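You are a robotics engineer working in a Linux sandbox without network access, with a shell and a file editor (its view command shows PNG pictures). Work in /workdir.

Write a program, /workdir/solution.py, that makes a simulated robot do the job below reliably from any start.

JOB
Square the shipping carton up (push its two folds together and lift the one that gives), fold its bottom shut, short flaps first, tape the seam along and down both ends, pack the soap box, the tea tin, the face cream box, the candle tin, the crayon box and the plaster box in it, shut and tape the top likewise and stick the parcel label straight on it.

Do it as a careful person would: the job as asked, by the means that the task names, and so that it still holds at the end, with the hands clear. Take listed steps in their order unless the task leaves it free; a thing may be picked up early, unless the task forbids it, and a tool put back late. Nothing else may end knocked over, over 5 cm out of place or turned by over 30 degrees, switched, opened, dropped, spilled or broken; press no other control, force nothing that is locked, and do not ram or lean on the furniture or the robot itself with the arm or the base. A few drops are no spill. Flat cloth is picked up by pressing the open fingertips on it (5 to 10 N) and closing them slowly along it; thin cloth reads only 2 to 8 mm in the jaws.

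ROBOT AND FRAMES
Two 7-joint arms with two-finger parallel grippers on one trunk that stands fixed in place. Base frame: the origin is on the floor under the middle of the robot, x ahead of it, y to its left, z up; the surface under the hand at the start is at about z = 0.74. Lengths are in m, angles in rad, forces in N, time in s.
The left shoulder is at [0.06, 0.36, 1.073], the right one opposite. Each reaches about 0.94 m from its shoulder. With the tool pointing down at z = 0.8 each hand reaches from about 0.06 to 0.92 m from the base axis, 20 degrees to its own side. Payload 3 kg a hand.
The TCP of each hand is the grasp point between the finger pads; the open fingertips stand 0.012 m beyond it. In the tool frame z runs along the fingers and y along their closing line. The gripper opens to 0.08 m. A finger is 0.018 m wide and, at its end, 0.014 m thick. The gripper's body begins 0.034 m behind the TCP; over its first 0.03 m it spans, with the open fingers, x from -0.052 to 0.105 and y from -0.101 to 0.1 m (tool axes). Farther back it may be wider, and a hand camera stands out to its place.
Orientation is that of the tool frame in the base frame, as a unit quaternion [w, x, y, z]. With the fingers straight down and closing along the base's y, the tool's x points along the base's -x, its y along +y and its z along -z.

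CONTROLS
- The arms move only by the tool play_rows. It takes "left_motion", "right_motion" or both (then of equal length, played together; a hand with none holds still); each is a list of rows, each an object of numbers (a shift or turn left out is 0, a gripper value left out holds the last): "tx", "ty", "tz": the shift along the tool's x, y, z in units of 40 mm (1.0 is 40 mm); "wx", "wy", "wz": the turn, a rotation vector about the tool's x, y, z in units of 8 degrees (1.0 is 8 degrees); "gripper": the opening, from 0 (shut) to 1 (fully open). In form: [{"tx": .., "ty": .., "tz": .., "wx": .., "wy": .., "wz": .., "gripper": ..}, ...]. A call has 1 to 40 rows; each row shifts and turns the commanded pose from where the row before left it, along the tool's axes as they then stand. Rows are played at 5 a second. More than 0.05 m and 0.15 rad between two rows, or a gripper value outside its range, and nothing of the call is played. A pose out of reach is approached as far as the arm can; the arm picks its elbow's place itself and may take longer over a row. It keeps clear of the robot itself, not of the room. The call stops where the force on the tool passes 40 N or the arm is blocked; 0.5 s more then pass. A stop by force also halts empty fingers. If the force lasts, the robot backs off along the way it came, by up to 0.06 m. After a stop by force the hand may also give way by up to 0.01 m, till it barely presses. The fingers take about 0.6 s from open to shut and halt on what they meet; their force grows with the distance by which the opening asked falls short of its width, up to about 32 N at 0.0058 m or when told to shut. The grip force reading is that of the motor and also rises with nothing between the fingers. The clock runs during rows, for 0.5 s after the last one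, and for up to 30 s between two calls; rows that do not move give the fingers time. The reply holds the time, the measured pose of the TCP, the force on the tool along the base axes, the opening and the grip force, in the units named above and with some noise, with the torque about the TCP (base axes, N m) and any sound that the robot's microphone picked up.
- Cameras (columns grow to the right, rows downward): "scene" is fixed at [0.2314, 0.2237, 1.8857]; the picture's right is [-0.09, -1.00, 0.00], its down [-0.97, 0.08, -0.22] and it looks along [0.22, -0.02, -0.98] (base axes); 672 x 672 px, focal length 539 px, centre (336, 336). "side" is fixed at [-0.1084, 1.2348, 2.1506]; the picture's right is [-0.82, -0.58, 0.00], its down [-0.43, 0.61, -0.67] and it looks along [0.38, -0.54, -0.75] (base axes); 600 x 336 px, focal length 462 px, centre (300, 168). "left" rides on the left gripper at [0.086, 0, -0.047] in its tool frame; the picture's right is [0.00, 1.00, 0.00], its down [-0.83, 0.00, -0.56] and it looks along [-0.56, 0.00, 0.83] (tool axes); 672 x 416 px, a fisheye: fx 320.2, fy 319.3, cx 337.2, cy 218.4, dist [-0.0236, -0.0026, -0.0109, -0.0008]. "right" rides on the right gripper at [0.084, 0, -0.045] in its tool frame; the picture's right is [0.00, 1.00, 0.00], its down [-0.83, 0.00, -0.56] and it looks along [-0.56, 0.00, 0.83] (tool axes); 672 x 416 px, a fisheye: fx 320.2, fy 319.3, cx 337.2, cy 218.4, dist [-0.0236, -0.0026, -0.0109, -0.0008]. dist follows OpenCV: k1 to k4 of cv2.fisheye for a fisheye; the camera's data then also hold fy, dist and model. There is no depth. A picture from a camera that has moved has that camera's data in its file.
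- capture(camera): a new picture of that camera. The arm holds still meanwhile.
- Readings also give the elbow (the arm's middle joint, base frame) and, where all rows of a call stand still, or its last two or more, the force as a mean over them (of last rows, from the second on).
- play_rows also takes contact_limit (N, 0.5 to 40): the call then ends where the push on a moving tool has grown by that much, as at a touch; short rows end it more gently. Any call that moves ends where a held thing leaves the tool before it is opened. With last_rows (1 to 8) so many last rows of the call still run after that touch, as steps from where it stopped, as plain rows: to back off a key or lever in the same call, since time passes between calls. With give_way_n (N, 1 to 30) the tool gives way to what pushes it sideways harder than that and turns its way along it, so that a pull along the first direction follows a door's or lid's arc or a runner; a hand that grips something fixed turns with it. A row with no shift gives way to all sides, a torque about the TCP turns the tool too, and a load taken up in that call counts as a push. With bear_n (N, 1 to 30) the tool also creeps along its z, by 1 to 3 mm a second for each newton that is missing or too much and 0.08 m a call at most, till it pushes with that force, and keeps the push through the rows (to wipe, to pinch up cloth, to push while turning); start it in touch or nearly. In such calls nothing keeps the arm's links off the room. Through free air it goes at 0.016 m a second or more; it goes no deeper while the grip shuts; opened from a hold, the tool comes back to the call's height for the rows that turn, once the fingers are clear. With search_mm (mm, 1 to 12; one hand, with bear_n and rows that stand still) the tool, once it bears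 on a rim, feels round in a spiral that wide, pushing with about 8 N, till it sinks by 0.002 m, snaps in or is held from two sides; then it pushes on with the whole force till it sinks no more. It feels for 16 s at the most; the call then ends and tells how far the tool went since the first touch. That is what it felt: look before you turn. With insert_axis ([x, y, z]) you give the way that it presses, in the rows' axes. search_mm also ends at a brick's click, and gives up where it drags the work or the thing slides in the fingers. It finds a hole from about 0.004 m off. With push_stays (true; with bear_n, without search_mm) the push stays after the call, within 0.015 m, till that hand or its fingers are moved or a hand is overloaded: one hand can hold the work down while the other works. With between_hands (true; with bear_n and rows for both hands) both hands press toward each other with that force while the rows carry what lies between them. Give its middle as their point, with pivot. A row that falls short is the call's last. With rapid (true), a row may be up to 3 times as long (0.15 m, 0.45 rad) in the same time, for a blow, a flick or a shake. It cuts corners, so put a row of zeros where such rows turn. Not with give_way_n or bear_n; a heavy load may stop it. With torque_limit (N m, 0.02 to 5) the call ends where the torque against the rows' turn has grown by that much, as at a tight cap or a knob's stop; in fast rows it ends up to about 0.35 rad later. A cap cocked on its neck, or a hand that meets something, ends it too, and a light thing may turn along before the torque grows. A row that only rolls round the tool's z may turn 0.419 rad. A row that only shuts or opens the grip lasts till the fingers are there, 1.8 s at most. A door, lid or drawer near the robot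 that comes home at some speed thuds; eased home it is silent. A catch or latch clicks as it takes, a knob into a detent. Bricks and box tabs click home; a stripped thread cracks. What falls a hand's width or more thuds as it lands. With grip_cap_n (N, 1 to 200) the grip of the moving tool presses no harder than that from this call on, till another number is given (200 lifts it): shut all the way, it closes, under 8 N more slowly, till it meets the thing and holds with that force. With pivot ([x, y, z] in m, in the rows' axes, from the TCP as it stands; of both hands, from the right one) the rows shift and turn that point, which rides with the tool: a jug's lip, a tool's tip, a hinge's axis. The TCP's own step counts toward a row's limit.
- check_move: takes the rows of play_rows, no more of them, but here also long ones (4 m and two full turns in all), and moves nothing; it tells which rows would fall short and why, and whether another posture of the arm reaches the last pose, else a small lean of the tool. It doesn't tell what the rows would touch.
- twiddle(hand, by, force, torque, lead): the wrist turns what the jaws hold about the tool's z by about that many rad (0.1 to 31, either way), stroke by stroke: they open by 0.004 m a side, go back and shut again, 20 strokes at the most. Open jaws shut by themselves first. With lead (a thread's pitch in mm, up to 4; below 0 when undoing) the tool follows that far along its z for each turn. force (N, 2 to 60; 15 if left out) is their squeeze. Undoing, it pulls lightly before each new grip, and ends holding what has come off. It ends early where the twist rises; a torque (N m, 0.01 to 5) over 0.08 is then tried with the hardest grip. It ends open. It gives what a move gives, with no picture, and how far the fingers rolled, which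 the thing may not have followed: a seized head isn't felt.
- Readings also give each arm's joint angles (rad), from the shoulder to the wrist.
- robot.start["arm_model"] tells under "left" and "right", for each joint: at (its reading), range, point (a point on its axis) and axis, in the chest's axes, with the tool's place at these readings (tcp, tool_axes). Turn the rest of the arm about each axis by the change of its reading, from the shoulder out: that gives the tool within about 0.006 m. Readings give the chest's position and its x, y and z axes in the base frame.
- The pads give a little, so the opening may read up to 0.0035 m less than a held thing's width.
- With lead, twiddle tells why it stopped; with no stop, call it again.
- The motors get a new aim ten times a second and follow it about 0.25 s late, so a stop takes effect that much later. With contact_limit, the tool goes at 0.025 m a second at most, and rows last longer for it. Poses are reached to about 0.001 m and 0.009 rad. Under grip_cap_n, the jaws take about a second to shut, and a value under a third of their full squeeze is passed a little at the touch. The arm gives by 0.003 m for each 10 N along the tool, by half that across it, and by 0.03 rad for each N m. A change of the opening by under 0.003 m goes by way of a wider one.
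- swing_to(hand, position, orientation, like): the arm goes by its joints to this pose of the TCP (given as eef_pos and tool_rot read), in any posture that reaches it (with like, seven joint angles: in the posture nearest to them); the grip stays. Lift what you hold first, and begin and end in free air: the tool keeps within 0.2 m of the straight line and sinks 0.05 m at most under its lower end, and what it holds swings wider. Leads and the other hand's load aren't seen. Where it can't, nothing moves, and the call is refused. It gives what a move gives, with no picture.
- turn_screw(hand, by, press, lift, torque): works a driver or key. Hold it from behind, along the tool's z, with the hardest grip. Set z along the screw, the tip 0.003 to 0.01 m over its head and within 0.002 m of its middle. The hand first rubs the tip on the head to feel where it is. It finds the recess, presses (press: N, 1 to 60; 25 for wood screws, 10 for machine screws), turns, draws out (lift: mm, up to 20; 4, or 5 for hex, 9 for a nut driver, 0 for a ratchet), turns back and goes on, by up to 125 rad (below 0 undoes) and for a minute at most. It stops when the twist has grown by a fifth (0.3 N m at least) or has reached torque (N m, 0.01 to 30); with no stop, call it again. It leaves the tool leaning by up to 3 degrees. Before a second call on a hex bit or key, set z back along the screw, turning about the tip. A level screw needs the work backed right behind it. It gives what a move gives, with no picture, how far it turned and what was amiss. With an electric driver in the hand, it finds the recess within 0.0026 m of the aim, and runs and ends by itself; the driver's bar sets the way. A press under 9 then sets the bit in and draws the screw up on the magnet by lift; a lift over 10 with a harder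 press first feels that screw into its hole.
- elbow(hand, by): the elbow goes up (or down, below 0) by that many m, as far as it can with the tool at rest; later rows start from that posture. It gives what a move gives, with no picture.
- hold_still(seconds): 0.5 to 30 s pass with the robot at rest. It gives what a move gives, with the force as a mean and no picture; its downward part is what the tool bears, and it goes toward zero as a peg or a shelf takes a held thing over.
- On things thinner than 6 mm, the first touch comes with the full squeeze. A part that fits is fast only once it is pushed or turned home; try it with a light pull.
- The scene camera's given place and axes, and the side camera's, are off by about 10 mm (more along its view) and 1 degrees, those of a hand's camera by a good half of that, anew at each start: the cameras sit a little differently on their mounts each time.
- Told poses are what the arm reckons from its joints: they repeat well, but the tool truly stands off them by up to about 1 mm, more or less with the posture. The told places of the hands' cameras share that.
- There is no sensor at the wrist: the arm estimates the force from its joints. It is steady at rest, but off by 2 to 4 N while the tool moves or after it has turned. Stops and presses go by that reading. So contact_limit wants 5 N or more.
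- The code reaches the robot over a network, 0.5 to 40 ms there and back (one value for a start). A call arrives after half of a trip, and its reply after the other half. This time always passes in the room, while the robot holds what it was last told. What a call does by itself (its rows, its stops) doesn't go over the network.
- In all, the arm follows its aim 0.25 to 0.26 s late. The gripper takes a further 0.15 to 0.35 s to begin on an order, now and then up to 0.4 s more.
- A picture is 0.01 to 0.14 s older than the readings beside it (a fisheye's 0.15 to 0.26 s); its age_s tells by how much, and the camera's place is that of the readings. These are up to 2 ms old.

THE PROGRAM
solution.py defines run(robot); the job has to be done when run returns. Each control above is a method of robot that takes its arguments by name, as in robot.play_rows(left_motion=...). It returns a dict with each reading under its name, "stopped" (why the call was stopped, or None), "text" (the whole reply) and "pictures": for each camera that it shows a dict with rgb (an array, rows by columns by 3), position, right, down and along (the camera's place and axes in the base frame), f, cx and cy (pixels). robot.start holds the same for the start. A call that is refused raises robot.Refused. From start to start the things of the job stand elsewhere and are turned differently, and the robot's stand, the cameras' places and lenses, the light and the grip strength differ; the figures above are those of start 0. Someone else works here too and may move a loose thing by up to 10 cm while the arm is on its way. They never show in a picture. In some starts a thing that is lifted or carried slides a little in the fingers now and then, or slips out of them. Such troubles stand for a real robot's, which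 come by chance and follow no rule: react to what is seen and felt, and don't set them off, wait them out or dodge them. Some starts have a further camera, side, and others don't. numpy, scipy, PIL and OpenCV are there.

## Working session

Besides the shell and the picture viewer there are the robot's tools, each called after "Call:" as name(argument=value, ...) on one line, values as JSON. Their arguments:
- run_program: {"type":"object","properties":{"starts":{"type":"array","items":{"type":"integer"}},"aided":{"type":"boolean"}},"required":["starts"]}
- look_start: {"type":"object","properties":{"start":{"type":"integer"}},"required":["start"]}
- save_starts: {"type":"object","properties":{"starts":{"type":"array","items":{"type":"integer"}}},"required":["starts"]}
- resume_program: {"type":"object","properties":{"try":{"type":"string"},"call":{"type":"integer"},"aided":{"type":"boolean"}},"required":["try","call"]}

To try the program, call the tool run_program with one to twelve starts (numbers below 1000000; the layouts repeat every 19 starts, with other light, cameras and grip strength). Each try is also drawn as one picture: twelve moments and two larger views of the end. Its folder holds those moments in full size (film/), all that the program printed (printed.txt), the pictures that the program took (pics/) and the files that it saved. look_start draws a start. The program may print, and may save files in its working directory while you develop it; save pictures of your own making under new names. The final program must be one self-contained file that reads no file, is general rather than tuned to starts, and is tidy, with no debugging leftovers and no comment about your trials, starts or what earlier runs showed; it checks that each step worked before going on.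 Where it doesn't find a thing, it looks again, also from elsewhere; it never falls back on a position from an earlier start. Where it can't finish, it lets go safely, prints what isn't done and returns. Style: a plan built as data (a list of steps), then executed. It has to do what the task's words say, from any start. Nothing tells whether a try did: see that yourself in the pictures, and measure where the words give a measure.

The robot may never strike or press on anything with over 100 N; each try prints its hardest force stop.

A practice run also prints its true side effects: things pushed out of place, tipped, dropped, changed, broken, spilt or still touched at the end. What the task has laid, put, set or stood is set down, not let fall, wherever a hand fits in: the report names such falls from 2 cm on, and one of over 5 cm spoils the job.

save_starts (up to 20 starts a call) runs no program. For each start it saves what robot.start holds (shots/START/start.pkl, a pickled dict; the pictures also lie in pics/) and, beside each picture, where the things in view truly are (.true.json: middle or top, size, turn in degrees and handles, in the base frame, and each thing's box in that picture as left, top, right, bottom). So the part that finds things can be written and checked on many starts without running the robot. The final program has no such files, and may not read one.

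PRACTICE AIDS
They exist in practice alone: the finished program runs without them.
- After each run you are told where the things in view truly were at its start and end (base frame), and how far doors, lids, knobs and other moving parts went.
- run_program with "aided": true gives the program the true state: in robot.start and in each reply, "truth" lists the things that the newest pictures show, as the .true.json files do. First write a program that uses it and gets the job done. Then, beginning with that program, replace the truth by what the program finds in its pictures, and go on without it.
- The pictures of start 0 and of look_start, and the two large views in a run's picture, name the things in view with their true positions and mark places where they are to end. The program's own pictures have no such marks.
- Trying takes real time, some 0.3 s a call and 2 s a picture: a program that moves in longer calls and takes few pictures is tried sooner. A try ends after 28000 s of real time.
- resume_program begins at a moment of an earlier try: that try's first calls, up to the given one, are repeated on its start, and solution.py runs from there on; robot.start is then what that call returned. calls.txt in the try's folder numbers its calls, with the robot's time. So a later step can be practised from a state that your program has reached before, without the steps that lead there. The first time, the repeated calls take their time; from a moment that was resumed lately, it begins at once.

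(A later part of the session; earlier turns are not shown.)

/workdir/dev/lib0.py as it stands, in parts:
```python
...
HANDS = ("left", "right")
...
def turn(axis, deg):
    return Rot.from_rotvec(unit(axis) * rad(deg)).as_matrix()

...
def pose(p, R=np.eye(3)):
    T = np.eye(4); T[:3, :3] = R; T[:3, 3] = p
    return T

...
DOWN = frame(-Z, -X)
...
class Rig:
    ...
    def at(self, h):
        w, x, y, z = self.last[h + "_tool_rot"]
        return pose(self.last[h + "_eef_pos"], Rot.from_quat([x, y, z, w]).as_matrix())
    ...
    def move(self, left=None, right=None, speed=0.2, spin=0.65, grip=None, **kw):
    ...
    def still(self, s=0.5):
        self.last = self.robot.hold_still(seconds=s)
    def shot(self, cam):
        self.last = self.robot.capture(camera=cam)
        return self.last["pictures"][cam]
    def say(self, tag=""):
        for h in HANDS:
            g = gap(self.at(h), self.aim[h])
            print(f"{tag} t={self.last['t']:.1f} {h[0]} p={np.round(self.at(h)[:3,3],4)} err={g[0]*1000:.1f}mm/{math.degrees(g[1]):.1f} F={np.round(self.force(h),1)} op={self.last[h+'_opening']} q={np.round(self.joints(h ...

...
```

Call:
run_program(starts=[6], aided=true)

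```text
start 6: the program crashed; ended at 9 s after 6 calls; force stops 0; side effects: tape gun is still touched; picture: runs/004_start6/film.png
truly, at the start (base frame, m): shipping carton middle [0.483, 0.16, 0.742], turned -90.0 degrees; soap box middle [0.446, 0.473, 0.758], turned 41.0 degrees; shipping carton inside top [0.438, 0.16, 0.828], turned -90.0 degrees; tea tin middle [0.525, 0.534, 0.765], turned 58.0 degrees; face cream box middle [0.604, 0.595, 0.765], turned 34.0 degrees; candle tin middle [0.498, 0.405, 0.761], turned 3.0 degrees; crayon box middle [0.577, 0.466, 0.754], turned 36.0 degrees; plaster box middle [0.656, 0.527, 0.757], turned 42.0 degrees; parcel label middle [0.532, -0.38, 0.815], turned -90.0 degrees; shipping carton back wall middle [0.483, -0.01, 0.752], turned to 178.0 degrees (shut 90.0, open 0.0); picking tray middle [0.551, 0.5, 0.747], turned 38.0 degrees; shipping carton back bottom flap middle [0.389, -0.01, 0.752], turned to 0.0 degrees (shut 90.0, open 0.0); shipping carton back top flap middle [0.577, -0.01, 0.752], turned to 0.0 degrees (shut 90.0, open 0.0); shipping carton left wall middle [0.483, 0.195, 0.749], turned to 2.0 degrees (shut 90.0, open 0.0); shipping carton front bottom flap middle [0.389, 0.16, 0.742], turned to 0.0 degrees (shut 90.0, open 0.0); shipping carton front top flap middle [0.577, 0.16, 0.742], turned to 0.0 degrees (shut 90.0, open 0.0)
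truly, at the end (base frame, m): shipping carton middle [0.483, 0.16, 0.742], turned -90.0 degrees; soap box middle [0.446, 0.473, 0.758], turned 41.0 degrees; shipping carton inside top [0.438, 0.16, 0.828], turned -90.0 degrees; tea tin middle [0.525, 0.534, 0.765], turned 58.0 degrees; face cream box middle [0.604, 0.595, 0.765], turned 34.0 degrees; candle tin middle [0.498, 0.405, 0.761], turned 3.0 degrees; crayon box middle [0.577, 0.466, 0.754], turned 36.0 degrees; plaster box middle [0.656, 0.527, 0.757], turned 42.0 degrees; parcel label middle [0.532, -0.38, 0.815], turned -90.0 degrees; blue tape gun middle [0.498, -0.225, 0.769], turned 0.0 degrees; shipping carton left wall middle [0.483, 0.195, 0.749], turned to 2.0 degrees (shut 90.0, open 0.0); shipping carton left bottom flap middle [0.393, 0.195, 0.749], turned to 0.0 degrees (shut 90.0, open 0.0); shipping carton left top flap middle [0.573, 0.195, 0.749], turned to 0.0 degrees (shut 90.0, open 0.0); shipping carton back wall middle [0.483, -0.01, 0.752], turned to 178.0 degrees (shut 90.0, open 0.0); shipping carton front bottom flap middle [0.389, 0.16, 0.742], turned to 0.0 degrees (shut 90.0, open 0.0); shipping carton front top flap middle [0.577, 0.16, 0.742], turned to 0.0 degrees (shut 90.0, open 0.0)
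truly, parts that move: shipping carton back wall turns from 90 (shut) to 0 (open) degrees: 178 at the start, 178 to 178 on the way, 178 at the end; shipping carton back bottom flap turns from 90 (shut) to 0 (open) degrees: 0 at the start, 0 to 0 on the way, 0 at the end; shipping carton back top flap turns from 90 (shut) to 0 (open) degrees: 0 at the start, 0 to 0 on the way, 0 at the end; shipping carton left wall turns from 90 (shut) to 0 (open) degrees: 2 at the start, 2 to 2 on the way, 2 at the end; shipping carton front bottom flap turns from 90 (shut) to 0 (open) degrees: 0 at the start, 0 to 0 on the way, 0 at the end; shipping carton front top flap turns from 90 (shut) to 0 (open) degrees: 0 at the start, 0 to 0 on the way, 0 at the end; shipping carton left top flap turns from 90 (shut) to 0 (open) degrees: 0 at the start, 0 to 0 on the way, 0 at the end; shipping carton left bottom flap turns from 90 (shut) to 0 (open) degrees: 0 at the start, 0 to 0 on the way, 0 at the end
[ 0.4836 -0.1454  0.7616] err=0.8mm/0.2 F=[ 6.1 -2.9 -0.9] op=0.04 q=[ 0.7   0.47 -0.18  2.43  0.33  0.26  1.8 ]
STOP stopped in row 8 (left hand): the force on the tool changed by as much as was asked; the commanded pose now lies on the row's line, as far along as the tool got
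table t=6.7 l p=[0.4837 0.2996 0.7525] err=0.0mm/0.0 F=[ 0.  -0.5  0.1] op=0.04 q=[ 0.08  0.42  0.04  2.58 -0.1   0.14 -1.35]
table t=6.7 r p=[ 0.4832 -0.1453  0.7617] err=0.5mm/0.2 F=[ 5.5 -3.4 -0.7] op=0.04 q=[ 0.7   0.47 -0.18  2.43  0.33  0.26  1.8 ]
t: 6.7
left_eef_pos: [0.4837, 0.2996, 0.7525]
left_tool_rot: [0.0, 0.706, 0.708, -0.001]
left_force: [0.0, -0.5, 0.1]
left_torque: [-0.04, 0.04, 0.05]
left_opening: 0.04
left_gripper_force: 0.1
left_joint angles: [0.084, 0.421, 0.037, 2.58, -0.096, 0.145, -1.354]
left_elbow: [0.263, 0.3397, 1.328]
right_eef_pos: [0.4832, -0.1453, 0.7617]
right_tool_rot: [-0.001, 0.707, 0.707, 0.001]
right_force: [5.5, -3.4, -0.7]
right_torque: [0.35, 0.69, -0.01]
right_opening: 0.04
right_gripper_force: 0.1
right_joint angles: [0.705, 0.466, -0.18, 2.431, 0.33, 0.262, 1.796]
right_elbow: [0.2331, -0.232, 1.319]
left joints allow a turn about the tool's z of: [2.967, -4.363]
chest position: [0.0, 0.0, 1.073]
chest axes: [[1.0, 0.0, 0.0], [0.0, 1.0, 0.0], [0.0, 0.0, 1.0]]
stopped in row 8 (left hand): the force on the tool changed by as much as was asked; the commanded pose now lies on the row's line, as far along as the tool got
 t=8.5 l p=[0.4827 0.2916 0.7527] err=0.7mm/0.2 F=[ 0.6  1.1 -1.2] op=0.04 q=[ 0.1   0.42  0.04  2.58 -0.1   0.14 -1.34]
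 t=8.5 r p=[ 0.4833 -0.1447  0.7551] err=0.4mm/0.3 F=[ 4.  -1.5 -0.2] op=0.04 q=[ 0.7   0.48 -0.17  2.42  0.34  0.25  1.79]
Traceback (most recent call last):
  File "solution.py", line 119, in run
    g.move(left=L(-0.131, 0.001), right=L(0.305, 0.003)); g.still(); g.say(); g.shot('side'); truth(g, 'down')
                                                                                              ~~~~~^^^^^^^^^^^
  File "solution.py", line 108, in truth
    print(f"{tag} t={g.last['t']:.1f} | {s} | {c} | FL={np.round(g.force('left'),1)} FR={np.round(g.force('right'),1)}", *[l for l in g.last['text'].split('\n') if 'sound' in l or 'heard' in l])
                     ~~~~~~^^^^^
KeyError: 't'
```

```bash
cd /workdir; cut -c1-230 $(ls -d runs/* | tail -1)/printed.txt | grep -v "^left\|^right\|^chest" | head -40
```

```text
 t=3.2 l p=[0.4832 0.2999 0.9026] err=0.6mm/0.2 F=[-0.9  1.3  1.8] op=0.04 q=[ 0.05 -0.05  0.09  2.63  0.01  0.56 -1.44]
 t=3.2 r p=[ 0.483  -0.1447  0.9019] err=0.3mm/0.3 F=[ 3.3 -1.6 -0.9] op=0.04 q=[ 0.62  0.07 -0.15  2.48  0.03  0.58  2.02]
 t=4.6 l p=[0.4832 0.2998 0.7623] err=0.4mm/0.2 F=[-0.5  1.2  1.2] op=0.04 q=[ 0.08  0.39  0.04  2.59 -0.09  0.17 -1.36]
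 t=4.6 r p=[ 0.4836 -0.1454  0.7616] err=0.8mm/0.2 F=[ 6.1 -2.9 -0.9] op=0.04 q=[ 0.7   0.47 -0.18  2.43  0.33  0.26  1.8 ]
STOP stopped in row 8 (left hand): the force on the tool changed by as much as was asked; the commanded pose now lies on the row's line, as far along as the tool got
table t=6.7 l p=[0.4837 0.2996 0.7525] err=0.0mm/0.0 F=[ 0.  -0.5  0.1] op=0.04 q=[ 0.08  0.42  0.04  2.58 -0.1   0.14 -1.35]
table t=6.7 r p=[ 0.4832 -0.1453  0.7617] err=0.5mm/0.2 F=[ 5.5 -3.4 -0.7] op=0.04 q=[ 0.7   0.47 -0.18  2.43  0.33  0.26  1.8 ]
t: 6.7
stopped in row 8 (left hand): the force on the tool changed by as much as was asked; the commanded pose now lies on the row's line, as far along as the tool got
 t=8.5 l p=[0.4827 0.2916 0.7527] err=0.7mm/0.2 F=[ 0.6  1.1 -1.2] op=0.04 q=[ 0.1   0.42  0.04  2.58 -0.1   0.14 -1.34]
 t=8.5 r p=[ 0.4833 -0.1447  0.7551] err=0.4mm/0.3 F=[ 4.  -1.5 -0.2] op=0.04 q=[ 0.7   0.48 -0.17  2.42  0.34  0.25  1.79]
Traceback (most recent call last):
  File "solution.py", line 119, in run
    g.move(left=L(-0.131, 0.001), right=L(0.305, 0.003)); g.still(); g.say(); g.shot('side'); truth(g, 'down')
                                                                                              ~~~~~^^^^^^^^^^^
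  File "solution.py", line 108, in truth
    print(f"{tag} t={g.last['t']:.1f} | {s} | {c} | FL={np.round(g.force('left'),1)} FR={np.round(g.force('right'),1)}", *[l for l in g.last['text'].split('\n') if 'sound' in l or 'heard' in l])
                     ~~~~~~^^^^^
KeyError: 't'
```

```bash
cd /workdir/dev; python3 - <<'EOF'
s=open('lib0.py').read()
s=s.replace('''        self.last = self.robot.capture(camera=cam)
        return self.last["pictures"][cam]''','''        r = self.robot.capture(camera=cam)
        self.last = dict(self.last, truth=r.get("truth"))
        return r["pictures"][cam]''')
open('lib0.py','w').write(s)
EOF
cat > e4.py <<'EOF'
import pickle
def run(robot):
    g = Rig(robot)
    def P(x, y, z, yaw=0, pitch=0): return pose([x, y, z], turn(Z, yaw) @ turn(Y, pitch) @ DOWN)
    views = [(P(.42, .42, 1.12), P(.42, -.18, 1.12)), (P(.5, .28, 1.05, 45), P(.5, -.32, 1.05, 50)),
             (P(.6, .45, 1.04, 0, 25), P(.6, -.2, 1.04, 0, 25)), (P(.5, .55, 1.05, -50), P(.5, -.02, 1.05, -45)),
             (P(.45, .6, 1.05, 0), P(.52, .08, 1.08, 0, 20))]
    T = {}; out = []
    for l, r in views:
        g.move(left=l, right=r); print(list(g.last['pictures']), len(g.last.get('truth') or []))
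        g.still(); g.say()
        for h in HANDS:
            c = g.shot(h); c['hand'] = h; c['tool'] = g.at(h); out.append(c)
            for e in g.last['truth']: T[e['name']] = e
    pickle.dump((out, T), open('survey.pkl', 'wb'))
EOF
cat lib0.py e4.py > ../solution.py
```

```text
(no output)
```

Call:
run_program(starts=[0,1,2,12,17,18], aided=true)

```text
start 0: the program ran to its end; ended at 16 s after 20 calls; force stops 0; side effects: none; picture: runs/005_start0/film.png
truly, at the start (base frame, m): soap box middle [0.54, 0.597, 0.758], turned 8.0 degrees; shipping carton inside top [0.435, 0.255, 0.828], turned -110.0 degrees; tea tin middle [0.64, 0.606, 0.765], turned 25.0 degrees; face cream box middle [0.739, 0.616, 0.765], turned 1.0 degrees; candle tin middle [0.548, 0.511, 0.761], turned -30.0 degrees; crayon box middle [0.648, 0.521, 0.754], turned 3.0 degrees; plaster box middle [0.747, 0.53, 0.757], turned 9.0 degrees; parcel label middle [0.479, -0.321, 0.815], turned -106.0 degrees; shipping carton back wall middle [0.419, 0.08, 0.752], turned to 178.0 degrees (shut 90.0, open 0.0); shipping carton back bottom flap middle [0.331, 0.111, 0.752], turned to 0.0 degrees (shut 90.0, open 0.0); shipping carton back top flap middle [0.508, 0.048, 0.752], turned to 0.0 degrees (shut 90.0, open 0.0); shipping carton left bottom flap middle [0.404, 0.303, 0.749], turned to 0.0 degrees (shut 90.0, open 0.0); blue tape gun middle [0.472, -0.166, 0.769], turned 3.0 degrees; shipping carton front bottom flap middle [0.388, 0.271, 0.742], turned to 0.0 degrees (shut 90.0, open 0.0); shipping carton front top flap middle [0.565, 0.208, 0.742], turned to 0.0 degrees (shut 90.0, open 0.0); shipping carton left wall middle [0.488, 0.273, 0.749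], turned to 2.0 degrees (shut 90.0, open 0.0)
truly, at the end (base frame, m): shipping carton middle [0.477, 0.24, 0.742], turned -110.0 degrees; soap box middle [0.54, 0.597, 0.758], turned 8.0 degrees; shipping carton inside top [0.435, 0.255, 0.828], turned -110.0 degrees; tea tin middle [0.64, 0.606, 0.765], turned 25.0 degrees; face cream box middle [0.739, 0.616, 0.765], turned 1.0 degrees; candle tin middle [0.548, 0.511, 0.761], turned -30.0 degrees; crayon box middle [0.648, 0.521, 0.754], turned 3.0 degrees; plaster box middle [0.747, 0.53, 0.757], turned 9.0 degrees; parcel label middle [0.479, -0.321, 0.815], turned -106.0 degrees; shipping carton back top flap middle [0.508, 0.048, 0.752], turned to 0.0 degrees (shut 90.0, open 0.0); shipping carton back wall middle [0.419, 0.08, 0.752], turned to 178.0 degrees (shut 90.0, open 0.0); picking tray middle [0.644, 0.564, 0.747], turned 5.0 degrees; shipping carton front top flap middle [0.565, 0.208, 0.742], turned to 0.0 degrees (shut 90.0, open 0.0); shipping carton left top flap middle [0.573, 0.242, 0.749], turned to 0.0 degrees (shut 90.0, open 0.0); shipping carton back bottom flap middle [0.331, 0.111, 0.752], turned to 0.0 degrees (shut 90.0, open 0.0); carton leaflet middle [0.808, 0.063, 0.873], turned -102.0 degrees
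truly, parts that move: shipping carton back wall turns from 90 (shut) to 0 (open) degrees: 178 at the start, 178 to 178 on the way, 178 at the end; shipping carton back bottom flap turns from 90 (shut) to 0 (open) degrees: 0 at the start, 0 to 0 on the way, 0 at the end; shipping carton back top flap turns from 90 (shut) to 0 (open) degrees: 0 at the start, 0 to 0 on the way, 0 at the end; shipping carton left bottom flap turns from 90 (shut) to 0 (open) degrees: 0 at the start, 0 to 0 on the way, 0 at the end; shipping carton front bottom flap turns from 90 (shut) to 0 (open) degrees: 0 at the start, 0 to 0 on the way, 0 at the end; shipping carton front top flap turns from 90 (shut) to 0 (open) degrees: 0 at the start, 0 to 0 on the way, 0 at the end; shipping carton left wall turns from 90 (shut) to 0 (open) degrees: 2 at the start, 2 to 2 on the way, 2 at the end; shipping carton left top flap turns from 90 (shut) to 0 (open) degrees: 0 at the start, 0 to 0 on the way, 0 at the end
[] 15
 t=3.0 l p=[0.4204 0.4201 1.1201] err=0.4mm/0.0 F=[-1.6  0.3  0.5] op=0.08 q=[-0.18 -0.61  0.01  2.52  0.01  1.22 -0.17]
 t=3.0 r p=[ 0.42   -0.1798  1.1203] err=0.4mm/0.0 F=[-0.6 -1.4  0.3] op=0.08 q=[ 0.62 -0.48 -0.13  2.43 -0.07  1.2   0.52]
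[] 16
 t=6.2 l p=[0.5002 0.2803 1.0503] err=0.5mm/0.2 F=[-0.3 -1.4 -1. ] op=0.08 q=[-0.21 -0.3   0.38  2.43  0.13  0.99  0.87]
 t=6.2 r p=[ 0.4996 -0.3201  1.05  ] err=0.4mm/0.2 F=[ 1.  -2.3 -1.1] op=0.08 q=[ 0.63 -0.34 -0.52  2.44 -0.19  1.01 -0.63]
[] 16
 t=9.8 l p=[0.6005 0.4505 1.04  ] err=0.7mm/0.1 F=[-1.3  0.2  1.9] op=0.08 q=[-0.32  0.3   0.19  1.7  -0.11  1.57 -0.09]
 t=9.8 r p=[ 0.5995 -0.2006  1.0394] err=1.0mm/0.1 F=[ 0.6 -0.5 -0.5] op=0.08 q=[ 0.67  0.38 -0.49  1.64  0.24  1.6   0.12]
[] 16
 t=13.0 l p=[0.4997 0.5509 1.0505] err=1.1mm/0.3 F=[-2.  -0.2  0.5] op=0.08 q=[-0.46 -0.18  0.05  2.33  0.    0.99 -1.28]
 t=13.0 r p=[ 0.5001 -0.0204  1.0506] err=0.7mm/0.1 F=[-0.5 -0.6 -1.5] op=0.08 q=[ 1.01  0.05 -0.36  2.07  0.02  1.03  1.43]
[] 16
 t=16.0 l p=[0.45   0.6006 1.0505] err=0.8mm/0.3 F=[-1.   0.4 -0.5] op=0.08 q=[-0.59 -0.24  0.04  2.39  0.01  0.99 -0.56]
 t=16.0 r p=[0.5201 0.0793 1.0805] err=0.9mm/0.3 F=[ 0.4 -1.2  1. ] op=0.08 q=[ 0.9   0.47 -0.28  1.38  0.33  1.6   0.6 ]

start 1: the program ran to its end; ended at 17 s after 20 calls; force stops 0; side effects: none; picture: runs/005_start1/film.png
truly, at the start (base frame, m): shipping carton middle [0.385, 0.177, 0.742], turned -75.0 degrees; soap box middle [0.531, 0.447, 0.758], turned 127.0 degrees; shipping carton inside top [0.342, 0.165, 0.828], turned -75.0 degrees; tea tin middle [0.475, 0.53, 0.765], turned 144.0 degrees; face cream box middle [0.418, 0.612, 0.765], turned 120.0 degrees; candle tin middle [0.602, 0.496, 0.761], turned 89.0 degrees; crayon box middle [0.545, 0.578, 0.754], turned 122.0 degrees; plaster box middle [0.489, 0.661, 0.757], turned 128.0 degrees; parcel label middle [0.494, -0.325, 0.815], turned -91.0 degrees; picking tray middle [0.51, 0.554, 0.747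], turned 124.0 degrees; shipping carton back top flap middle [0.52, 0.038, 0.752], turned to 0.0 degrees (shut 90.0, open 0.0); shipping carton back wall middle [0.43, 0.013, 0.752], turned to 178.0 degrees (shut 90.0, open 0.0); shipping carton left top flap middle [0.462, 0.234, 0.749], turned to 0.0 degrees (shut 90.0, open 0.0); blue tape gun middle [0.462, -0.17, 0.769], turned 5.0 degrees; carton leaflet middle [0.802, 0.221, 0.873], turned -88.0 degrees; shipping carton left wall middle [0.375, 0.21, 0.749], turned to 2.0 degrees (shut 90.0, open 0.0)
truly, at the end (base frame, m): shipping carton middle [0.385, 0.177, 0.742], turned -75.0 degrees; soap box middle [0.531, 0.447, 0.758], turned 127.0 degrees; shipping carton inside top [0.342, 0.165, 0.828], turned -75.0 degrees; tea tin middle [0.475, 0.53, 0.765], turned 144.0 degrees; face cream box middle [0.418, 0.612, 0.765], turned 120.0 degrees; candle tin middle [0.602, 0.496, 0.761], turned 89.0 degrees; crayon box middle [0.545, 0.578, 0.754], turned 122.0 degrees; plaster box middle [0.489, 0.661, 0.757], turned 128.0 degrees; parcel label middle [0.494, -0.325, 0.815], turned -91.0 degrees; picking tray middle [0.51, 0.554, 0.747], turned 124.0 degrees; shipping carton back top flap middle [0.52, 0.038, 0.752], turned to 0.0 degrees (shut 90.0, open 0.0); shipping carton back wall middle [0.43, 0.013, 0.752], turned to 178.0 degrees (shut 90.0, open 0.0); shipping carton front top flap middle [0.475, 0.202, 0.742], turned to 0.0 degrees (shut 90.0, open 0.0); shipping carton left top flap middle [0.462, 0.234, 0.749], turned to 0.0 degrees (shut 90.0, open 0.0); shipping carton left wall middle [0.375, 0.21, 0.749], turned to 2.0 degrees (shut 90.0, open 0.0); shipping carton back bottom flap middle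 [0.339, -0.012, 0.752], turned to 0.0 degrees (shut 90.0, open 0.0)
truly, parts that move: shipping carton back top flap turns from 90 (shut) to 0 (open) degrees: 0 at the start, 0 to 0 on the way, 0 at the end; shipping carton back wall turns from 90 (shut) to 0 (open) degrees: 178 at the start, 178 to 178 on the way, 178 at the end; shipping carton left top flap turns from 90 (shut) to 0 (open) degrees: 0 at the start, 0 to 0 on the way, 0 at the end; shipping carton left wall turns from 90 (shut) to 0 (open) degrees: 2 at the start, 2 to 2 on the way, 2 at the end; shipping carton back bottom flap turns from 90 (shut) to 0 (open) degrees: 0 at the start, 0 to 0 on the way, 0 at the end; shipping carton front top flap turns from 90 (shut) to 0 (open) degrees: 0 at the start, 0 to 0 on the way, 0 at the end; shipping carton left bottom flap turns from 90 (shut) to 0 (open) degrees: 0 at the start, 0 to 0 on the way, 0 at the end; shipping carton right top flap turns from 90 (shut) to 0 (open) degrees: -0 at the start, -0 to -0 on the way, -0 at the end
[] 16
 t=3.0 l p=[0.4199 0.4194 1.1195] err=0.8mm/0.0 F=[-1.4 -0.4 -0.2] op=0.0799 q=[-0.29 -0.61  0.1   2.52  0.06  1.23 -0.22]
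 t=3.0 r p=[ 0.4202 -0.1792  1.1195] err=1.0mm/0.0 F=[-0.9  2.9 -0.4] op=0.0799 q=[ 0.46 -0.48  0.01  2.43  0.    1.19  0.46]
[] 16
 t=6.1 l p=[0.4999 0.2792 1.0495] err=0.9mm/0.1 F=[ 1.2  0.2 -0.1] op=0.0799 q=[-0.33 -0.31  0.49  2.43  0.18  1.    0.83]
 t=6.1 r p=[ 0.4996 -0.3192  1.0502] err=0.9mm/0.1 F=[ 1.5 -0.4  0.9] op=0.0799 q=[ 0.46 -0.31 -0.35  2.44 -0.13  1.   -0.68]
[] 16
 t=10.1 l p=[0.5999 0.4489 1.0403] err=1.1mm/0.1 F=[-0.8 -0.5 -0.2] op=0.0799 q=[-0.42  0.31  0.32  1.71 -0.14  1.58 -0.07]
 t=10.1 r p=[ 0.5996 -0.1998  1.0393] err=0.8mm/0.2 F=[1.8 3.  1.3] op=0.0799 q=[ 0.48  0.35 -0.27  1.65  0.18  1.58  0.17]
[] 16
 t=13.3 l p=[0.4994 0.5488 1.0509] err=1.6mm/0.3 F=[-2.1 -1.  -0.5] op=0.0799 q=[-0.58 -0.18  0.17  2.33  0.03  0.99 -1.3 ]
 t=13.3 r p=[ 0.4997 -0.0192  1.0502] err=0.9mm/0.3 F=[-0.2  3.7 -0.4] op=0.0799 q=[ 0.78  0.04 -0.13  2.07  0.    1.02  1.44]
[] 16
 t=17.1 l p=[0.4502 0.5985 1.0502] err=1.5mm/0.3 F=[-1.2  0.5 -0.2] op=0.0799 q=[-0.77 -0.25  0.21  2.4   0.06  0.98 -0.6 ]
 t=17.1 r p=[0.5198 0.0804 1.08  ] err=0.4mm/0.2 F=[ 1.3  0.7 -0.1] op=0.0799 q=[ 0.76  0.45 -0.09  1.39  0.26  1.58  0.64]

start 2: the program ran to its end; ended at 18 s after 20 calls; force stops 0; side effects: none; picture: runs/005_start2/film.png
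truly, at the start (base frame, m): shipping carton middle [0.635, 0.01, 0.742], turned -85.0 degrees; soap box middle [0.483, 0.234, 0.758], turned 100.0 degrees; shipping carton inside top [0.591, 0.006, 0.828], turned -85.0 degrees; tea tin middle [0.471, 0.333, 0.765], turned 117.0 degrees; face cream box middle [0.46, 0.432, 0.765], turned 93.0 degrees; candle tin middle [0.568, 0.244, 0.761], turned 62.0 degrees; crayon box middle [0.557, 0.343, 0.754], turned 95.0 degrees; plaster box middle [0.545, 0.442, 0.757], turned 101.0 degrees; parcel label middle [0.625, -0.524, 0.815], turned -88.0 degrees; shipping carton front bottom flap middle [0.542, 0.001, 0.742], turned to 0.0 degrees (shut 90.0, open 0.0); shipping carton left bottom flap middle [0.542, 0.037, 0.749], turned to 0.0 degrees (shut 90.0, open 0.0); shipping carton back bottom flap middle [0.558, -0.168, 0.752], turned to 0.0 degrees (shut 90.0, open 0.0); picking tray middle [0.514, 0.338, 0.747], turned 97.0 degrees; shipping carton left wall middle [0.632, 0.045, 0.749], turned to 2.0 degrees (shut 90.0, open 0.0); shipping carton back wall middle [0.651, -0.159, 0.752], turned to 178.0 degrees (shut 90.0, open 0.0); shipping carton left top flap middle [0.722, 0.054, 0.749], turned to 0.0 degrees (shut 90.0, open 0.0)
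truly, at the end (base frame, m): shipping carton middle [0.635, 0.01, 0.742], turned -85.0 degrees; soap box middle [0.483, 0.234, 0.758], turned 100.0 degrees; shipping carton inside top [0.591, 0.006, 0.828], turned -85.0 degrees; tea tin middle [0.471, 0.333, 0.765], turned 117.0 degrees; face cream box middle [0.46, 0.432, 0.765], turned 93.0 degrees; candle tin middle [0.568, 0.244, 0.761], turned 62.0 degrees; crayon box middle [0.557, 0.343, 0.754], turned 95.0 degrees; plaster box middle [0.545, 0.442, 0.757], turned 101.0 degrees; parcel label middle [0.625, -0.524, 0.815], turned -88.0 degrees; shipping carton left bottom flap middle [0.542, 0.037, 0.749], turned to 0.0 degrees (shut 90.0, open 0.0); shipping carton front bottom flap middle [0.542, 0.001, 0.742], turned to 0.0 degrees (shut 90.0, open 0.0); shipping carton left wall middle [0.632, 0.045, 0.749], turned to 2.0 degrees (shut 90.0, open 0.0); shipping carton left top flap middle [0.722, 0.054, 0.749], turned to 0.0 degrees (shut 90.0, open 0.0); folded teal t-shirt middle [0.72, 0.67, 0.771], turned -89.0 degrees; shipping carton front top flap middle [0.729, 0.019, 0.742], turned to 0.0 degrees (shut 90.0, open 0.0); picking tray middle [0.514, 0.338, 0.747], turned 97.0 degrees
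truly, parts that move: shipping carton front bottom flap turns from 90 (shut) to 0 (open) degrees: 0 at the start, 0 to 0 on the way, 0 at the end; shipping carton left bottom flap turns from 90 (shut) to 0 (open) degrees: 0 at the start, 0 to 0 on the way, 0 at the end; shipping carton back bottom flap turns from 90 (shut) to 0 (open) degrees: 0 at the start, 0 to 0 on the way, 0 at the end; shipping carton left wall turns from 90 (shut) to 0 (open) degrees: 2 at the start, 2 to 2 on the way, 2 at the end; shipping carton back wall turns from 90 (shut) to 0 (open) degrees: 178 at the start, 178 to 178 on the way, 178 at the end; shipping carton left top flap turns from 90 (shut) to 0 (open) degrees: 0 at the start, 0 to 0 on the way, 0 at the end; shipping carton right bottom flap turns from 90 (shut) to 0 (open) degrees: -0 at the start, -0 to -0 on the way, -0 at the end; shipping carton back top flap turns from 90 (shut) to 0 (open) degrees: 0 at the start, 0 to 0 on the way, 0 at the end
[] 14
 t=3.5 l p=[0.4208 0.42   1.12  ] err=0.8mm/0.0 F=[ 1.1 -0.2 -0.1] op=0.0801 q=[-0.06 -0.61 -0.09  2.52 -0.05  1.23 -0.12]
 t=3.5 r p=[ 0.42   -0.1799  1.1202] err=0.2mm/0.1 F=[0.2 0.9 0.2] op=0.0801 q=[ 0.44 -0.48  0.02  2.43  0.01  1.19  0.46]
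[] 16
 t=7.2 l p=[0.4997 0.2809 1.0507] err=1.2mm/0.4 F=[-3.1  0.  -2. ] op=0.0801 q=[-0.09 -0.29  0.25  2.43  0.09  1.    0.89]
 t=7.2 r p=[ 0.5    -0.3195  1.0502] err=0.5mm/0.3 F=[1.2 1.4 1.3] op=0.0801 q=[ 0.44 -0.31 -0.34  2.45 -0.12  0.99 -0.68]
[] 16
 t=11.1 l p=[0.6004 0.4499 1.0402] err=0.5mm/0.3 F=[ 0.7 -0.9  0.1] op=0.0801 q=[-0.2   0.3   0.07  1.71 -0.08  1.57 -0.11]
 t=11.1 r p=[ 0.5999 -0.2011  1.0408] err=1.4mm/0.3 F=[ 0.9 -0.2 -2.3] op=0.0801 q=[ 0.46  0.34 -0.25  1.65  0.17  1.58  0.18]
[] 16
 t=15.0 l p=[0.4998 0.5496 1.0501] err=0.5mm/0.3 F=[ 5.4 -0.7  0.3] op=0.0801 q=[-0.34 -0.18 -0.07  2.33 -0.01  0.99 -1.27]
 t=15.0 r p=[ 0.4999 -0.0204  1.0497] err=0.5mm/0.3 F=[1.9 0.  1. ] op=0.0801 q=[ 0.76  0.04 -0.11  2.07  0.    1.03  1.44]
[] 16
 t=18.1 l p=[0.45   0.5999 1.0507] err=0.7mm/0.2 F=[1.4 0.5 1. ] op=0.0801 q=[-0.47 -0.25 -0.08  2.4  -0.02  0.99 -0.54]
 t=18.1 r p=[0.5204 0.0786 1.0797] err=1.5mm/0.3 F=[ 0.4 -1.  -1. ] op=0.0801 q=[ 0.73  0.45 -0.05  1.39  0.24  1.58  0.65]

start 12: the program ran to its end; ended at 17 s after 20 calls; force stops 0; side effects: none; picture: runs/005_start12/film.png
truly, at the start (base frame, m): shipping carton middle [0.573, 0.151, 0.742], turned -93.0 degrees; soap box middle [0.839, 0.378, 0.758], turned 170.0 degrees; shipping carton inside top [0.529, 0.153, 0.828], turned -93.0 degrees; tea tin middle [0.741, 0.399, 0.765], turned -173.0 degrees; face cream box middle [0.643, 0.421, 0.765], turned 163.0 degrees; candle tin middle [0.857, 0.461, 0.761], turned 132.0 degrees; crayon box middle [0.76, 0.483, 0.754], turned 165.0 degrees; plaster box middle [0.662, 0.505, 0.757], turned 171.0 degrees; parcel label middle [0.641, -0.369, 0.815], turned -101.0 degrees; shipping carton back bottom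 flap middle [0.47, -0.013, 0.752], turned to 0.0 degrees (shut 90.0, open 0.0); shipping carton back wall middle [0.563, -0.019, 0.752], turned to 178.0 degrees (shut 90.0, open 0.0); shipping carton left bottom flap middle [0.485, 0.191, 0.749], turned to 0.0 degrees (shut 90.0, open 0.0); shipping carton left wall middle [0.575, 0.186, 0.749], turned to 2.0 degrees (shut 90.0, open 0.0); shipping carton back top flap middle [0.657, -0.024, 0.752], turned to 0.0 degrees (shut 90.0, open 0.0); shipping carton front bottom flap middle [0.48, 0.156, 0.742], turned to 0.0 degrees (shut 90.0, open 0.0); blue tape gun middle [0.586, -0.202, 0.769], turned -9.0 degrees
truly, at the end (base frame, m): shipping carton middle [0.573, 0.151, 0.742], turned -93.0 degrees; soap box middle [0.839, 0.378, 0.758], turned 170.0 degrees; shipping carton inside top [0.529, 0.153, 0.828], turned -93.0 degrees; tea tin middle [0.741, 0.399, 0.765], turned -173.0 degrees; face cream box middle [0.643, 0.421, 0.765], turned 163.0 degrees; candle tin middle [0.857, 0.461, 0.761], turned 132.0 degrees; crayon box middle [0.76, 0.483, 0.754], turned 165.0 degrees; plaster box middle [0.662, 0.505, 0.757], turned 171.0 degrees; parcel label middle [0.641, -0.369, 0.815], turned -101.0 degrees; shipping carton back bottom flap middle [0.47, -0.013, 0.752], turned to 0.0 degrees (shut 90.0, open 0.0); shipping carton back wall middle [0.563, -0.019, 0.752], turned to 178.0 degrees (shut 90.0, open 0.0); shipping carton front bottom flap middle [0.48, 0.156, 0.742], turned to 0.0 degrees (shut 90.0, open 0.0); shipping carton left bottom flap middle [0.485, 0.191, 0.749], turned to 0.0 degrees (shut 90.0, open 0.0); shipping carton left wall middle [0.575, 0.186, 0.749], turned to 2.0 degrees (shut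 90.0, open 0.0); shipping carton back top flap middle [0.657, -0.024, 0.752], turned to 0.0 degrees (shut 90.0, open 0.0); shipping carton front top flap middle [0.667, 0.145, 0.742], turned to 0.0 degrees (shut 90.0, open 0.0)
truly, parts that move: shipping carton back bottom flap turns from 90 (shut) to 0 (open) degrees: 0 at the start, 0 to 0 on the way, 0 at the end; shipping carton back wall turns from 90 (shut) to 0 (open) degrees: 178 at the start, 178 to 178 on the way, 178 at the end; shipping carton left bottom flap turns from 90 (shut) to 0 (open) degrees: 0 at the start, 0 to 0 on the way, 0 at the end; shipping carton left wall turns from 90 (shut) to 0 (open) degrees: 2 at the start, 2 to 2 on the way, 2 at the end; shipping carton back top flap turns from 90 (shut) to 0 (open) degrees: 0 at the start, 0 to 0 on the way, 0 at the end; shipping carton front bottom flap turns from 90 (shut) to 0 (open) degrees: 0 at the start, 0 to 0 on the way, 0 at the end; shipping carton left top flap turns from 90 (shut) to 0 (open) degrees: 0 at the start, 0 to 0 on the way, 0 at the end; shipping carton front top flap turns from 90 (shut) to 0 (open) degrees: 0 at the start, 0 to 0 on the way, 0 at the end
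[] 13
 t=2.6 l p=[0.42   0.4202 1.1201] err=0.2mm/0.1 F=[-0.7 -0.5 -0.6] op=0.0801 q=[-0.16 -0.61 -0.    2.52 -0.    1.23 -0.16]
 t=2.6 r p=[ 0.4199 -0.1802  1.1196] err=0.5mm/0.1 F=[ 0.9  1.1 -1.8] op=0.0801 q=[ 0.5  -0.48 -0.03  2.43 -0.02  1.19  0.48]
[] 16
 t=5.5 l p=[0.5002 0.2797 1.0497] err=0.5mm/0.3 F=[-1.9  1.  -2.9] op=0.0801 q=[-0.2  -0.29  0.36  2.43  0.12  1.    0.87]
 t=5.5 r p=[ 0.4996 -0.3203  1.05  ] err=0.5mm/0.3 F=[ 0.4  3.9 -1.5] op=0.0801 q=[ 0.51 -0.32 -0.4   2.45 -0.15  0.99 -0.66]
[] 16
 t=9.6 l p=[0.6006 0.4498 1.0396] err=0.7mm/0.2 F=[-0.3  0.3 -0.9] op=0.0801 q=[-0.3   0.3   0.18  1.7  -0.1   1.58 -0.09]
 t=9.6 r p=[ 0.5999 -0.2005  1.0396] err=0.6mm/0.2 F=[ 0.8  0.8 -0.7] op=0.0801 q=[ 0.57  0.36 -0.38  1.65  0.21  1.59  0.15]
[] 16
 t=13.5 l p=[0.5011 0.5495 1.0498] err=1.2mm/0.4 F=[ 1.2 -0.2 -1.5] op=0.0801 q=[-0.44 -0.18  0.04  2.33  0.    0.99 -1.28]
 t=13.5 r p=[ 0.5007 -0.0215  1.05  ] err=1.7mm/0.1 F=[-1.7 -1.6  0.9] op=0.0801 q=[ 0.89  0.04 -0.24  2.07  0.01  1.02  1.43]
[] 16
 t=17.2 l p=[0.4512 0.5998 1.0503] err=1.3mm/0.3 F=[ 0.1 -1.9 -0.4] op=0.0801 q=[-0.57 -0.24  0.02  2.39  0.01  0.99 -0.56]
 t=17.2 r p=[0.5207 0.0796 1.0801] err=0.8mm/0.2 F=[ 0.8  2.5 -0.4] op=0.0801 q=[ 0.78  0.46 -0.12  1.38  0.27  1.58  0.64]

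start 17: the program ran to its end; ended at 16 s after 20 calls; force stops 0; side effects: none; picture: runs/005_start17/film.png
truly, at the start (base frame, m): shipping carton middle [0.579, 0.1, 0.742], turned -69.0 degrees; soap box middle [0.603, 0.444, 0.758], turned 36.0 degrees; shipping carton inside top [0.537, 0.084, 0.828], turned -69.0 degrees; tea tin middle [0.687, 0.498, 0.765], turned 53.0 degrees; face cream box middle [0.771, 0.552, 0.765], turned 29.0 degrees; candle tin middle [0.649, 0.372, 0.761], turned -2.0 degrees; crayon box middle [0.734, 0.426, 0.754], turned 31.0 degrees; plaster box middle [0.818, 0.48, 0.757], turned 37.0 degrees; parcel label middle [0.675, -0.432, 0.815], turned -85.0 degrees; shipping carton front bottom flap middle [0.491, 0.066, 0.742], turned to 0.0 degrees (shut 90.0, open 0.0); shipping carton back bottom flap middle [0.552, -0.093, 0.752], turned to 0.0 degrees (shut 90.0, open 0.0); shipping carton left bottom flap middle [0.482, 0.1, 0.749], turned to 0.0 degrees (shut 90.0, open 0.0); shipping carton back wall middle [0.64, -0.059, 0.752], turned to 178.0 degrees (shut 90.0, open 0.0); shipping carton left wall middle [0.566, 0.132, 0.749], turned to 2.0 degrees (shut 90.0, open 0.0); shipping carton left top flap middle [0.65, 0.165, 0.749], turned to 0.0 degrees (shut 90.0, open 0.0); shipping carton front top flap middle [0.666, 0.133, 0.742], turned to 0.0 degrees (shut 90.0, open 0.0)
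truly, at the end (base frame, m): shipping carton middle [0.579, 0.1, 0.742], turned -69.0 degrees; soap box middle [0.603, 0.444, 0.758], turned 36.0 degrees; shipping carton inside top [0.537, 0.084, 0.828], turned -69.0 degrees; tea tin middle [0.687, 0.498, 0.765], turned 53.0 degrees; face cream box middle [0.771, 0.552, 0.765], turned 29.0 degrees; candle tin middle [0.649, 0.372, 0.761], turned -2.0 degrees; crayon box middle [0.734, 0.426, 0.754], turned 31.0 degrees; plaster box middle [0.818, 0.48, 0.757], turned 37.0 degrees; parcel label middle [0.675, -0.432, 0.815], turned -85.0 degrees; shipping carton left bottom flap middle [0.482, 0.1, 0.749], turned to 0.0 degrees (shut 90.0, open 0.0); shipping carton left wall middle [0.566, 0.132, 0.749], turned to 2.0 degrees (shut 90.0, open 0.0); shipping carton front bottom flap middle [0.491, 0.066, 0.742], turned to 0.0 degrees (shut 90.0, open 0.0); shipping carton left top flap middle [0.65, 0.165, 0.749], turned to 0.0 degrees (shut 90.0, open 0.0); shipping carton front top flap middle [0.666, 0.133, 0.742], turned to 0.0 degrees (shut 90.0, open 0.0); shipping carton back bottom flap middle [0.552, -0.093, 0.752], turned to 0.0 degrees (shut 90.0, open 0.0); shipping carton back wall middle [0.64, -0.059, 0.752], turned to 178.0 degrees (shut 90.0, open 0.0)
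truly, parts that move: shipping carton front bottom flap turns from 90 (shut) to 0 (open) degrees: 0 at the start, 0 to 0 on the way, 0 at the end; shipping carton back bottom flap turns from 90 (shut) to 0 (open) degrees: 0 at the start, 0 to 0 on the way, 0 at the end; shipping carton left bottom flap turns from 90 (shut) to 0 (open) degrees: 0 at the start, 0 to 0 on the way, 0 at the end; shipping carton back wall turns from 90 (shut) to 0 (open) degrees: 178 at the start, 178 to 178 on the way, 178 at the end; shipping carton left wall turns from 90 (shut) to 0 (open) degrees: 2 at the start, 2 to 2 on the way, 2 at the end; shipping carton left top flap turns from 90 (shut) to 0 (open) degrees: 0 at the start, 0 to 0 on the way, 0 at the end; shipping carton front top flap turns from 90 (shut) to 0 (open) degrees: 0 at the start, 0 to 0 on the way, 0 at the end; shipping carton right bottom flap turns from 90 (shut) to 0 (open) degrees: -0 at the start, -0 to -0 on the way, -0 at the end
[] 12
 t=3.4 l p=[0.4196 0.4198 1.1199] err=0.5mm/0.2 F=[ 0.2 -2.   1.5] op=0.08 q=[-0.73 -0.69  0.48  2.52  0.31  1.27 -0.45]
 t=3.4 r p=[ 0.4207 -0.1799  1.1197] err=0.8mm/0.1 F=[-0.6 -0.3  1.6] op=0.08 q=[ 0.52 -0.48 -0.05  2.43 -0.03  1.2   0.49]
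[] 16
 t=6.5 l p=[0.5002 0.2794 1.05  ] err=0.6mm/0.3 F=[1.2 0.5 0.7] op=0.08 q=[-0.91 -0.54  1.01  2.41  0.52  1.1   0.56]
 t=6.5 r p=[ 0.4999 -0.32    1.05  ] err=0.1mm/0.2 F=[-0.1 -1.6  3.1] op=0.08 q=[ 0.54 -0.32 -0.43  2.44 -0.16  1.   -0.66]
[] 16
 t=9.6 l p=[0.6001 0.4499 1.0402] err=0.2mm/0.3 F=[-1.3 -2.1 -1.1] op=0.08 q=[-0.98  0.48  1.    1.7  -0.37  1.63  0.12]
 t=9.6 r p=[ 0.5997 -0.2002  1.0396] err=0.5mm/0.1 F=[-1.2 -0.3  1.3] op=0.08 q=[ 0.55  0.36 -0.35  1.65  0.2   1.59  0.15]
[] 16
 t=13.0 l p=[0.5001 0.5501 1.0508] err=0.8mm/0.2 F=[ 0.9 -2.5 -0.8] op=0.08 q=[-1.38 -0.3   0.92  2.32  0.28  1.03 -1.49]
 t=13.0 r p=[ 0.5002 -0.0199  1.0499] err=0.2mm/0.1 F=[ 2.2  1.3 -0.3] op=0.08 q=[ 0.87  0.04 -0.21  2.07  0.01  1.02  1.43]
[] 16
 t=15.9 l p=[0.4497 0.6002 1.0499] err=0.4mm/0.2 F=[ 1.7 -0.7  0.2] op=0.08 q=[-1.56 -0.43  0.95  2.38  0.4   1.05 -0.86]
 t=15.9 r p=[0.5206 0.0796 1.0802] err=0.7mm/0.3 F=[-0.7  0.4  1.4] op=0.08 q=[ 0.82  0.46 -0.17  1.39  0.29  1.58  0.62]

start 18: the program ran to its end; ended at 18 s after 20 calls; force stops 0; side effects: none; picture: runs/005_start18/film.png
truly, at the start (base frame, m): shipping carton middle [0.377, 0.271, 0.742], turned -3.0 degrees; soap box middle [0.645, 0.472, 0.758], turned 168.0 degrees; shipping carton inside top [0.374, 0.226, 0.828], turned -3.0 degrees; tea tin middle [0.549, 0.498, 0.765], turned -175.0 degrees; face cream box middle [0.452, 0.524, 0.765], turned 161.0 degrees; candle tin middle [0.668, 0.555, 0.761], turned 130.0 degrees; crayon box middle [0.571, 0.581, 0.754], turned 163.0 degrees; plaster box middle [0.474, 0.607, 0.757], turned 169.0 degrees; parcel label middle [0.474, -0.378, 0.815], turned -85.0 degrees; shipping carton front bottom flap middle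 [0.371, 0.177, 0.742], turned to 0.0 degrees (shut 90.0, open 0.0); shipping carton left bottom flap middle [0.336, 0.183, 0.749], turned to 0.0 degrees (shut 90.0, open 0.0); shipping carton back bottom flap middle [0.541, 0.167, 0.752], turned to 0.0 degrees (shut 90.0, open 0.0); blue tape gun middle [0.443, -0.157, 0.769], turned 3.0 degrees; shipping carton left wall middle [0.342, 0.273, 0.749], turned to 2.0 degrees (shut 90.0, open 0.0); shipping carton back wall middle [0.546, 0.261, 0.752], turned to 178.0 degrees (shut 90.0, open 0.0); shipping carton left top flap middle [0.347, 0.363, 0.749], turned to 0.0 degrees (shut 90.0, open 0.0)
truly, at the end (base frame, m): shipping carton middle [0.377, 0.271, 0.742], turned -3.0 degrees; soap box middle [0.645, 0.472, 0.758], turned 168.0 degrees; shipping carton inside top [0.374, 0.226, 0.828], turned -3.0 degrees; tea tin middle [0.549, 0.498, 0.765], turned -175.0 degrees; face cream box middle [0.452, 0.524, 0.765], turned 161.0 degrees; candle tin middle [0.668, 0.555, 0.761], turned 130.0 degrees; crayon box middle [0.571, 0.581, 0.754], turned 163.0 degrees; plaster box middle [0.474, 0.607, 0.757], turned 169.0 degrees; parcel label middle [0.474, -0.378, 0.815], turned -85.0 degrees; picking tray middle [0.56, 0.539, 0.747], turned 165.0 degrees; shipping carton back bottom flap middle [0.541, 0.167, 0.752], turned to 0.0 degrees (shut 90.0, open 0.0); folded teal t-shirt middle [0.57, 0.82, 0.771], turned -89.0 degrees; shipping carton back wall middle [0.546, 0.261, 0.752], turned to 178.0 degrees (shut 90.0, open 0.0); shipping carton front bottom flap middle [0.371, 0.177, 0.742], turned to 0.0 degrees (shut 90.0, open 0.0); blue tape gun middle [0.443, -0.157, 0.769], turned 3.0 degrees; shipping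 carton left bottom flap middle [0.336, 0.183, 0.749], turned to 0.0 degrees (shut 90.0, open 0.0)
truly, parts that move: shipping carton front bottom flap turns from 90 (shut) to 0 (open) degrees: 0 at the start, 0 to 0 on the way, 0 at the end; shipping carton left bottom flap turns from 90 (shut) to 0 (open) degrees: 0 at the start, 0 to 0 on the way, 0 at the end; shipping carton back bottom flap turns from 90 (shut) to 0 (open) degrees: 0 at the start, 0 to 0 on the way, 0 at the end; shipping carton left wall turns from 90 (shut) to 0 (open) degrees: 2 at the start, 2 to 2 on the way, 2 at the end; shipping carton back wall turns from 90 (shut) to 0 (open) degrees: 178 at the start, 178 to 178 on the way, 178 at the end; shipping carton left top flap turns from 90 (shut) to 0 (open) degrees: 0 at the start, 0 to 0 on the way, 0 at the end; shipping carton front top flap turns from 90 (shut) to 0 (open) degrees: 0 at the start, 0 to 0 on the way, 0 at the end; shipping carton back top flap turns from 90 (shut) to 0 (open) degrees: 0 at the start, 0 to 0 on the way, 0 at the end
[] 16
 t=3.8 l p=[0.4199 0.4199 1.1194] err=0.6mm/0.2 F=[-2.1  0.7 -2.1] op=0.0799 q=[-0.63 -0.66  0.39  2.52  0.25  1.25 -0.39]
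 t=3.8 r p=[ 0.4199 -0.18    1.1199] err=0.1mm/0.0 F=[-0.1  0.1 -0.2] op=0.0799 q=[ 0.59 -0.48 -0.11  2.43 -0.06  1.2   0.51]
[] 16
 t=6.7 l p=[0.4999 0.2798 1.0496] err=0.5mm/0.1 F=[-2.5 -2.  -2.4] op=0.0799 q=[-0.79 -0.46  0.91  2.41  0.42  1.06  0.64]
 t=6.7 r p=[ 0.5005 -0.3201  1.0495] err=0.7mm/0.3 F=[ 1.9  0.8 -0.9] op=0.0799 q=[ 0.63 -0.34 -0.52  2.44 -0.2   1.   -0.62]
[] 16
 t=10.7 l p=[0.6002 0.4492 1.0405] err=1.0mm/0.1 F=[-3.  -0.4 -0.5] op=0.0799 q=[-0.86  0.42  0.85  1.7  -0.3   1.62  0.07]
 t=10.7 r p=[ 0.6003 -0.2011  1.0397] err=1.2mm/0.1 F=[ 0.6  1.2 -0.2] op=0.0799 q=[ 0.63  0.37 -0.45  1.64  0.23  1.6   0.13]
[] 16
 t=14.6 l p=[0.5001 0.5497 1.0501] err=0.3mm/0.2 F=[-0.9  0.6  1.1] op=0.0799 q=[-1.18 -0.25  0.75  2.33  0.2   1.   -1.43]
 t=14.6 r p=[ 0.5004 -0.0208  1.0496] err=1.0mm/0.2 F=[-1.6 -0.6  0.3] op=0.0799 q=[ 0.97  0.05 -0.31  2.07  0.01  1.02  1.43]
[] 16
 t=17.7 l p=[0.4507 0.6001 1.0495] err=0.9mm/0.1 F=[-1.  0. -1.] op=0.0799 q=[-1.34 -0.33  0.75  2.39  0.26  1.02 -0.76]
 t=17.7 r p=[0.521  0.0793 1.0796] err=1.3mm/0.2 F=[0.8 0.1 0.3] op=0.0799 q=[ 0.9   0.47 -0.27  1.38  0.32  1.6   0.6 ]
```

```bash
cd /workdir; ls -lad --time-style=full-iso runs/*; ls $(ls -d runs/* | tail -1)
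```

```text
drwxr-xr-x 4 agent agent 4096 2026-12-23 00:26:29.352567700 +0000 runs/002_start6
drwxr-xr-x 4 agent agent 4096 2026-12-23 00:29:47.224574932 +0000 runs/003_start6
drwxr-xr-x 4 agent agent 4096 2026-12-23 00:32:58.240581914 +0000 runs/004_start6
drwxr-xr-x 4 agent agent 4096 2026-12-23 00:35:12.120586807 +0000 runs/005_start0
drwxr-xr-x 4 agent agent 4096 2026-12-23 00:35:13.136586844 +0000 runs/005_start1
drwxr-xr-x 4 agent agent 4096 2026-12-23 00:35:12.176586809 +0000 runs/005_start12
drwxr-xr-x 4 agent agent 4096 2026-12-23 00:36:00.660588581 +0000 runs/005_start17
drwxr-xr-x 4 agent agent 4096 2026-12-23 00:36:07.040588814 +0000 runs/005_start18
drwxr-xr-x 4 agent agent 4096 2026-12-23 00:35:17.876587017 +0000 runs/005_start2
calls.txt
film
film.png
pics
printed.txt
solution.py
survey.pkl
```

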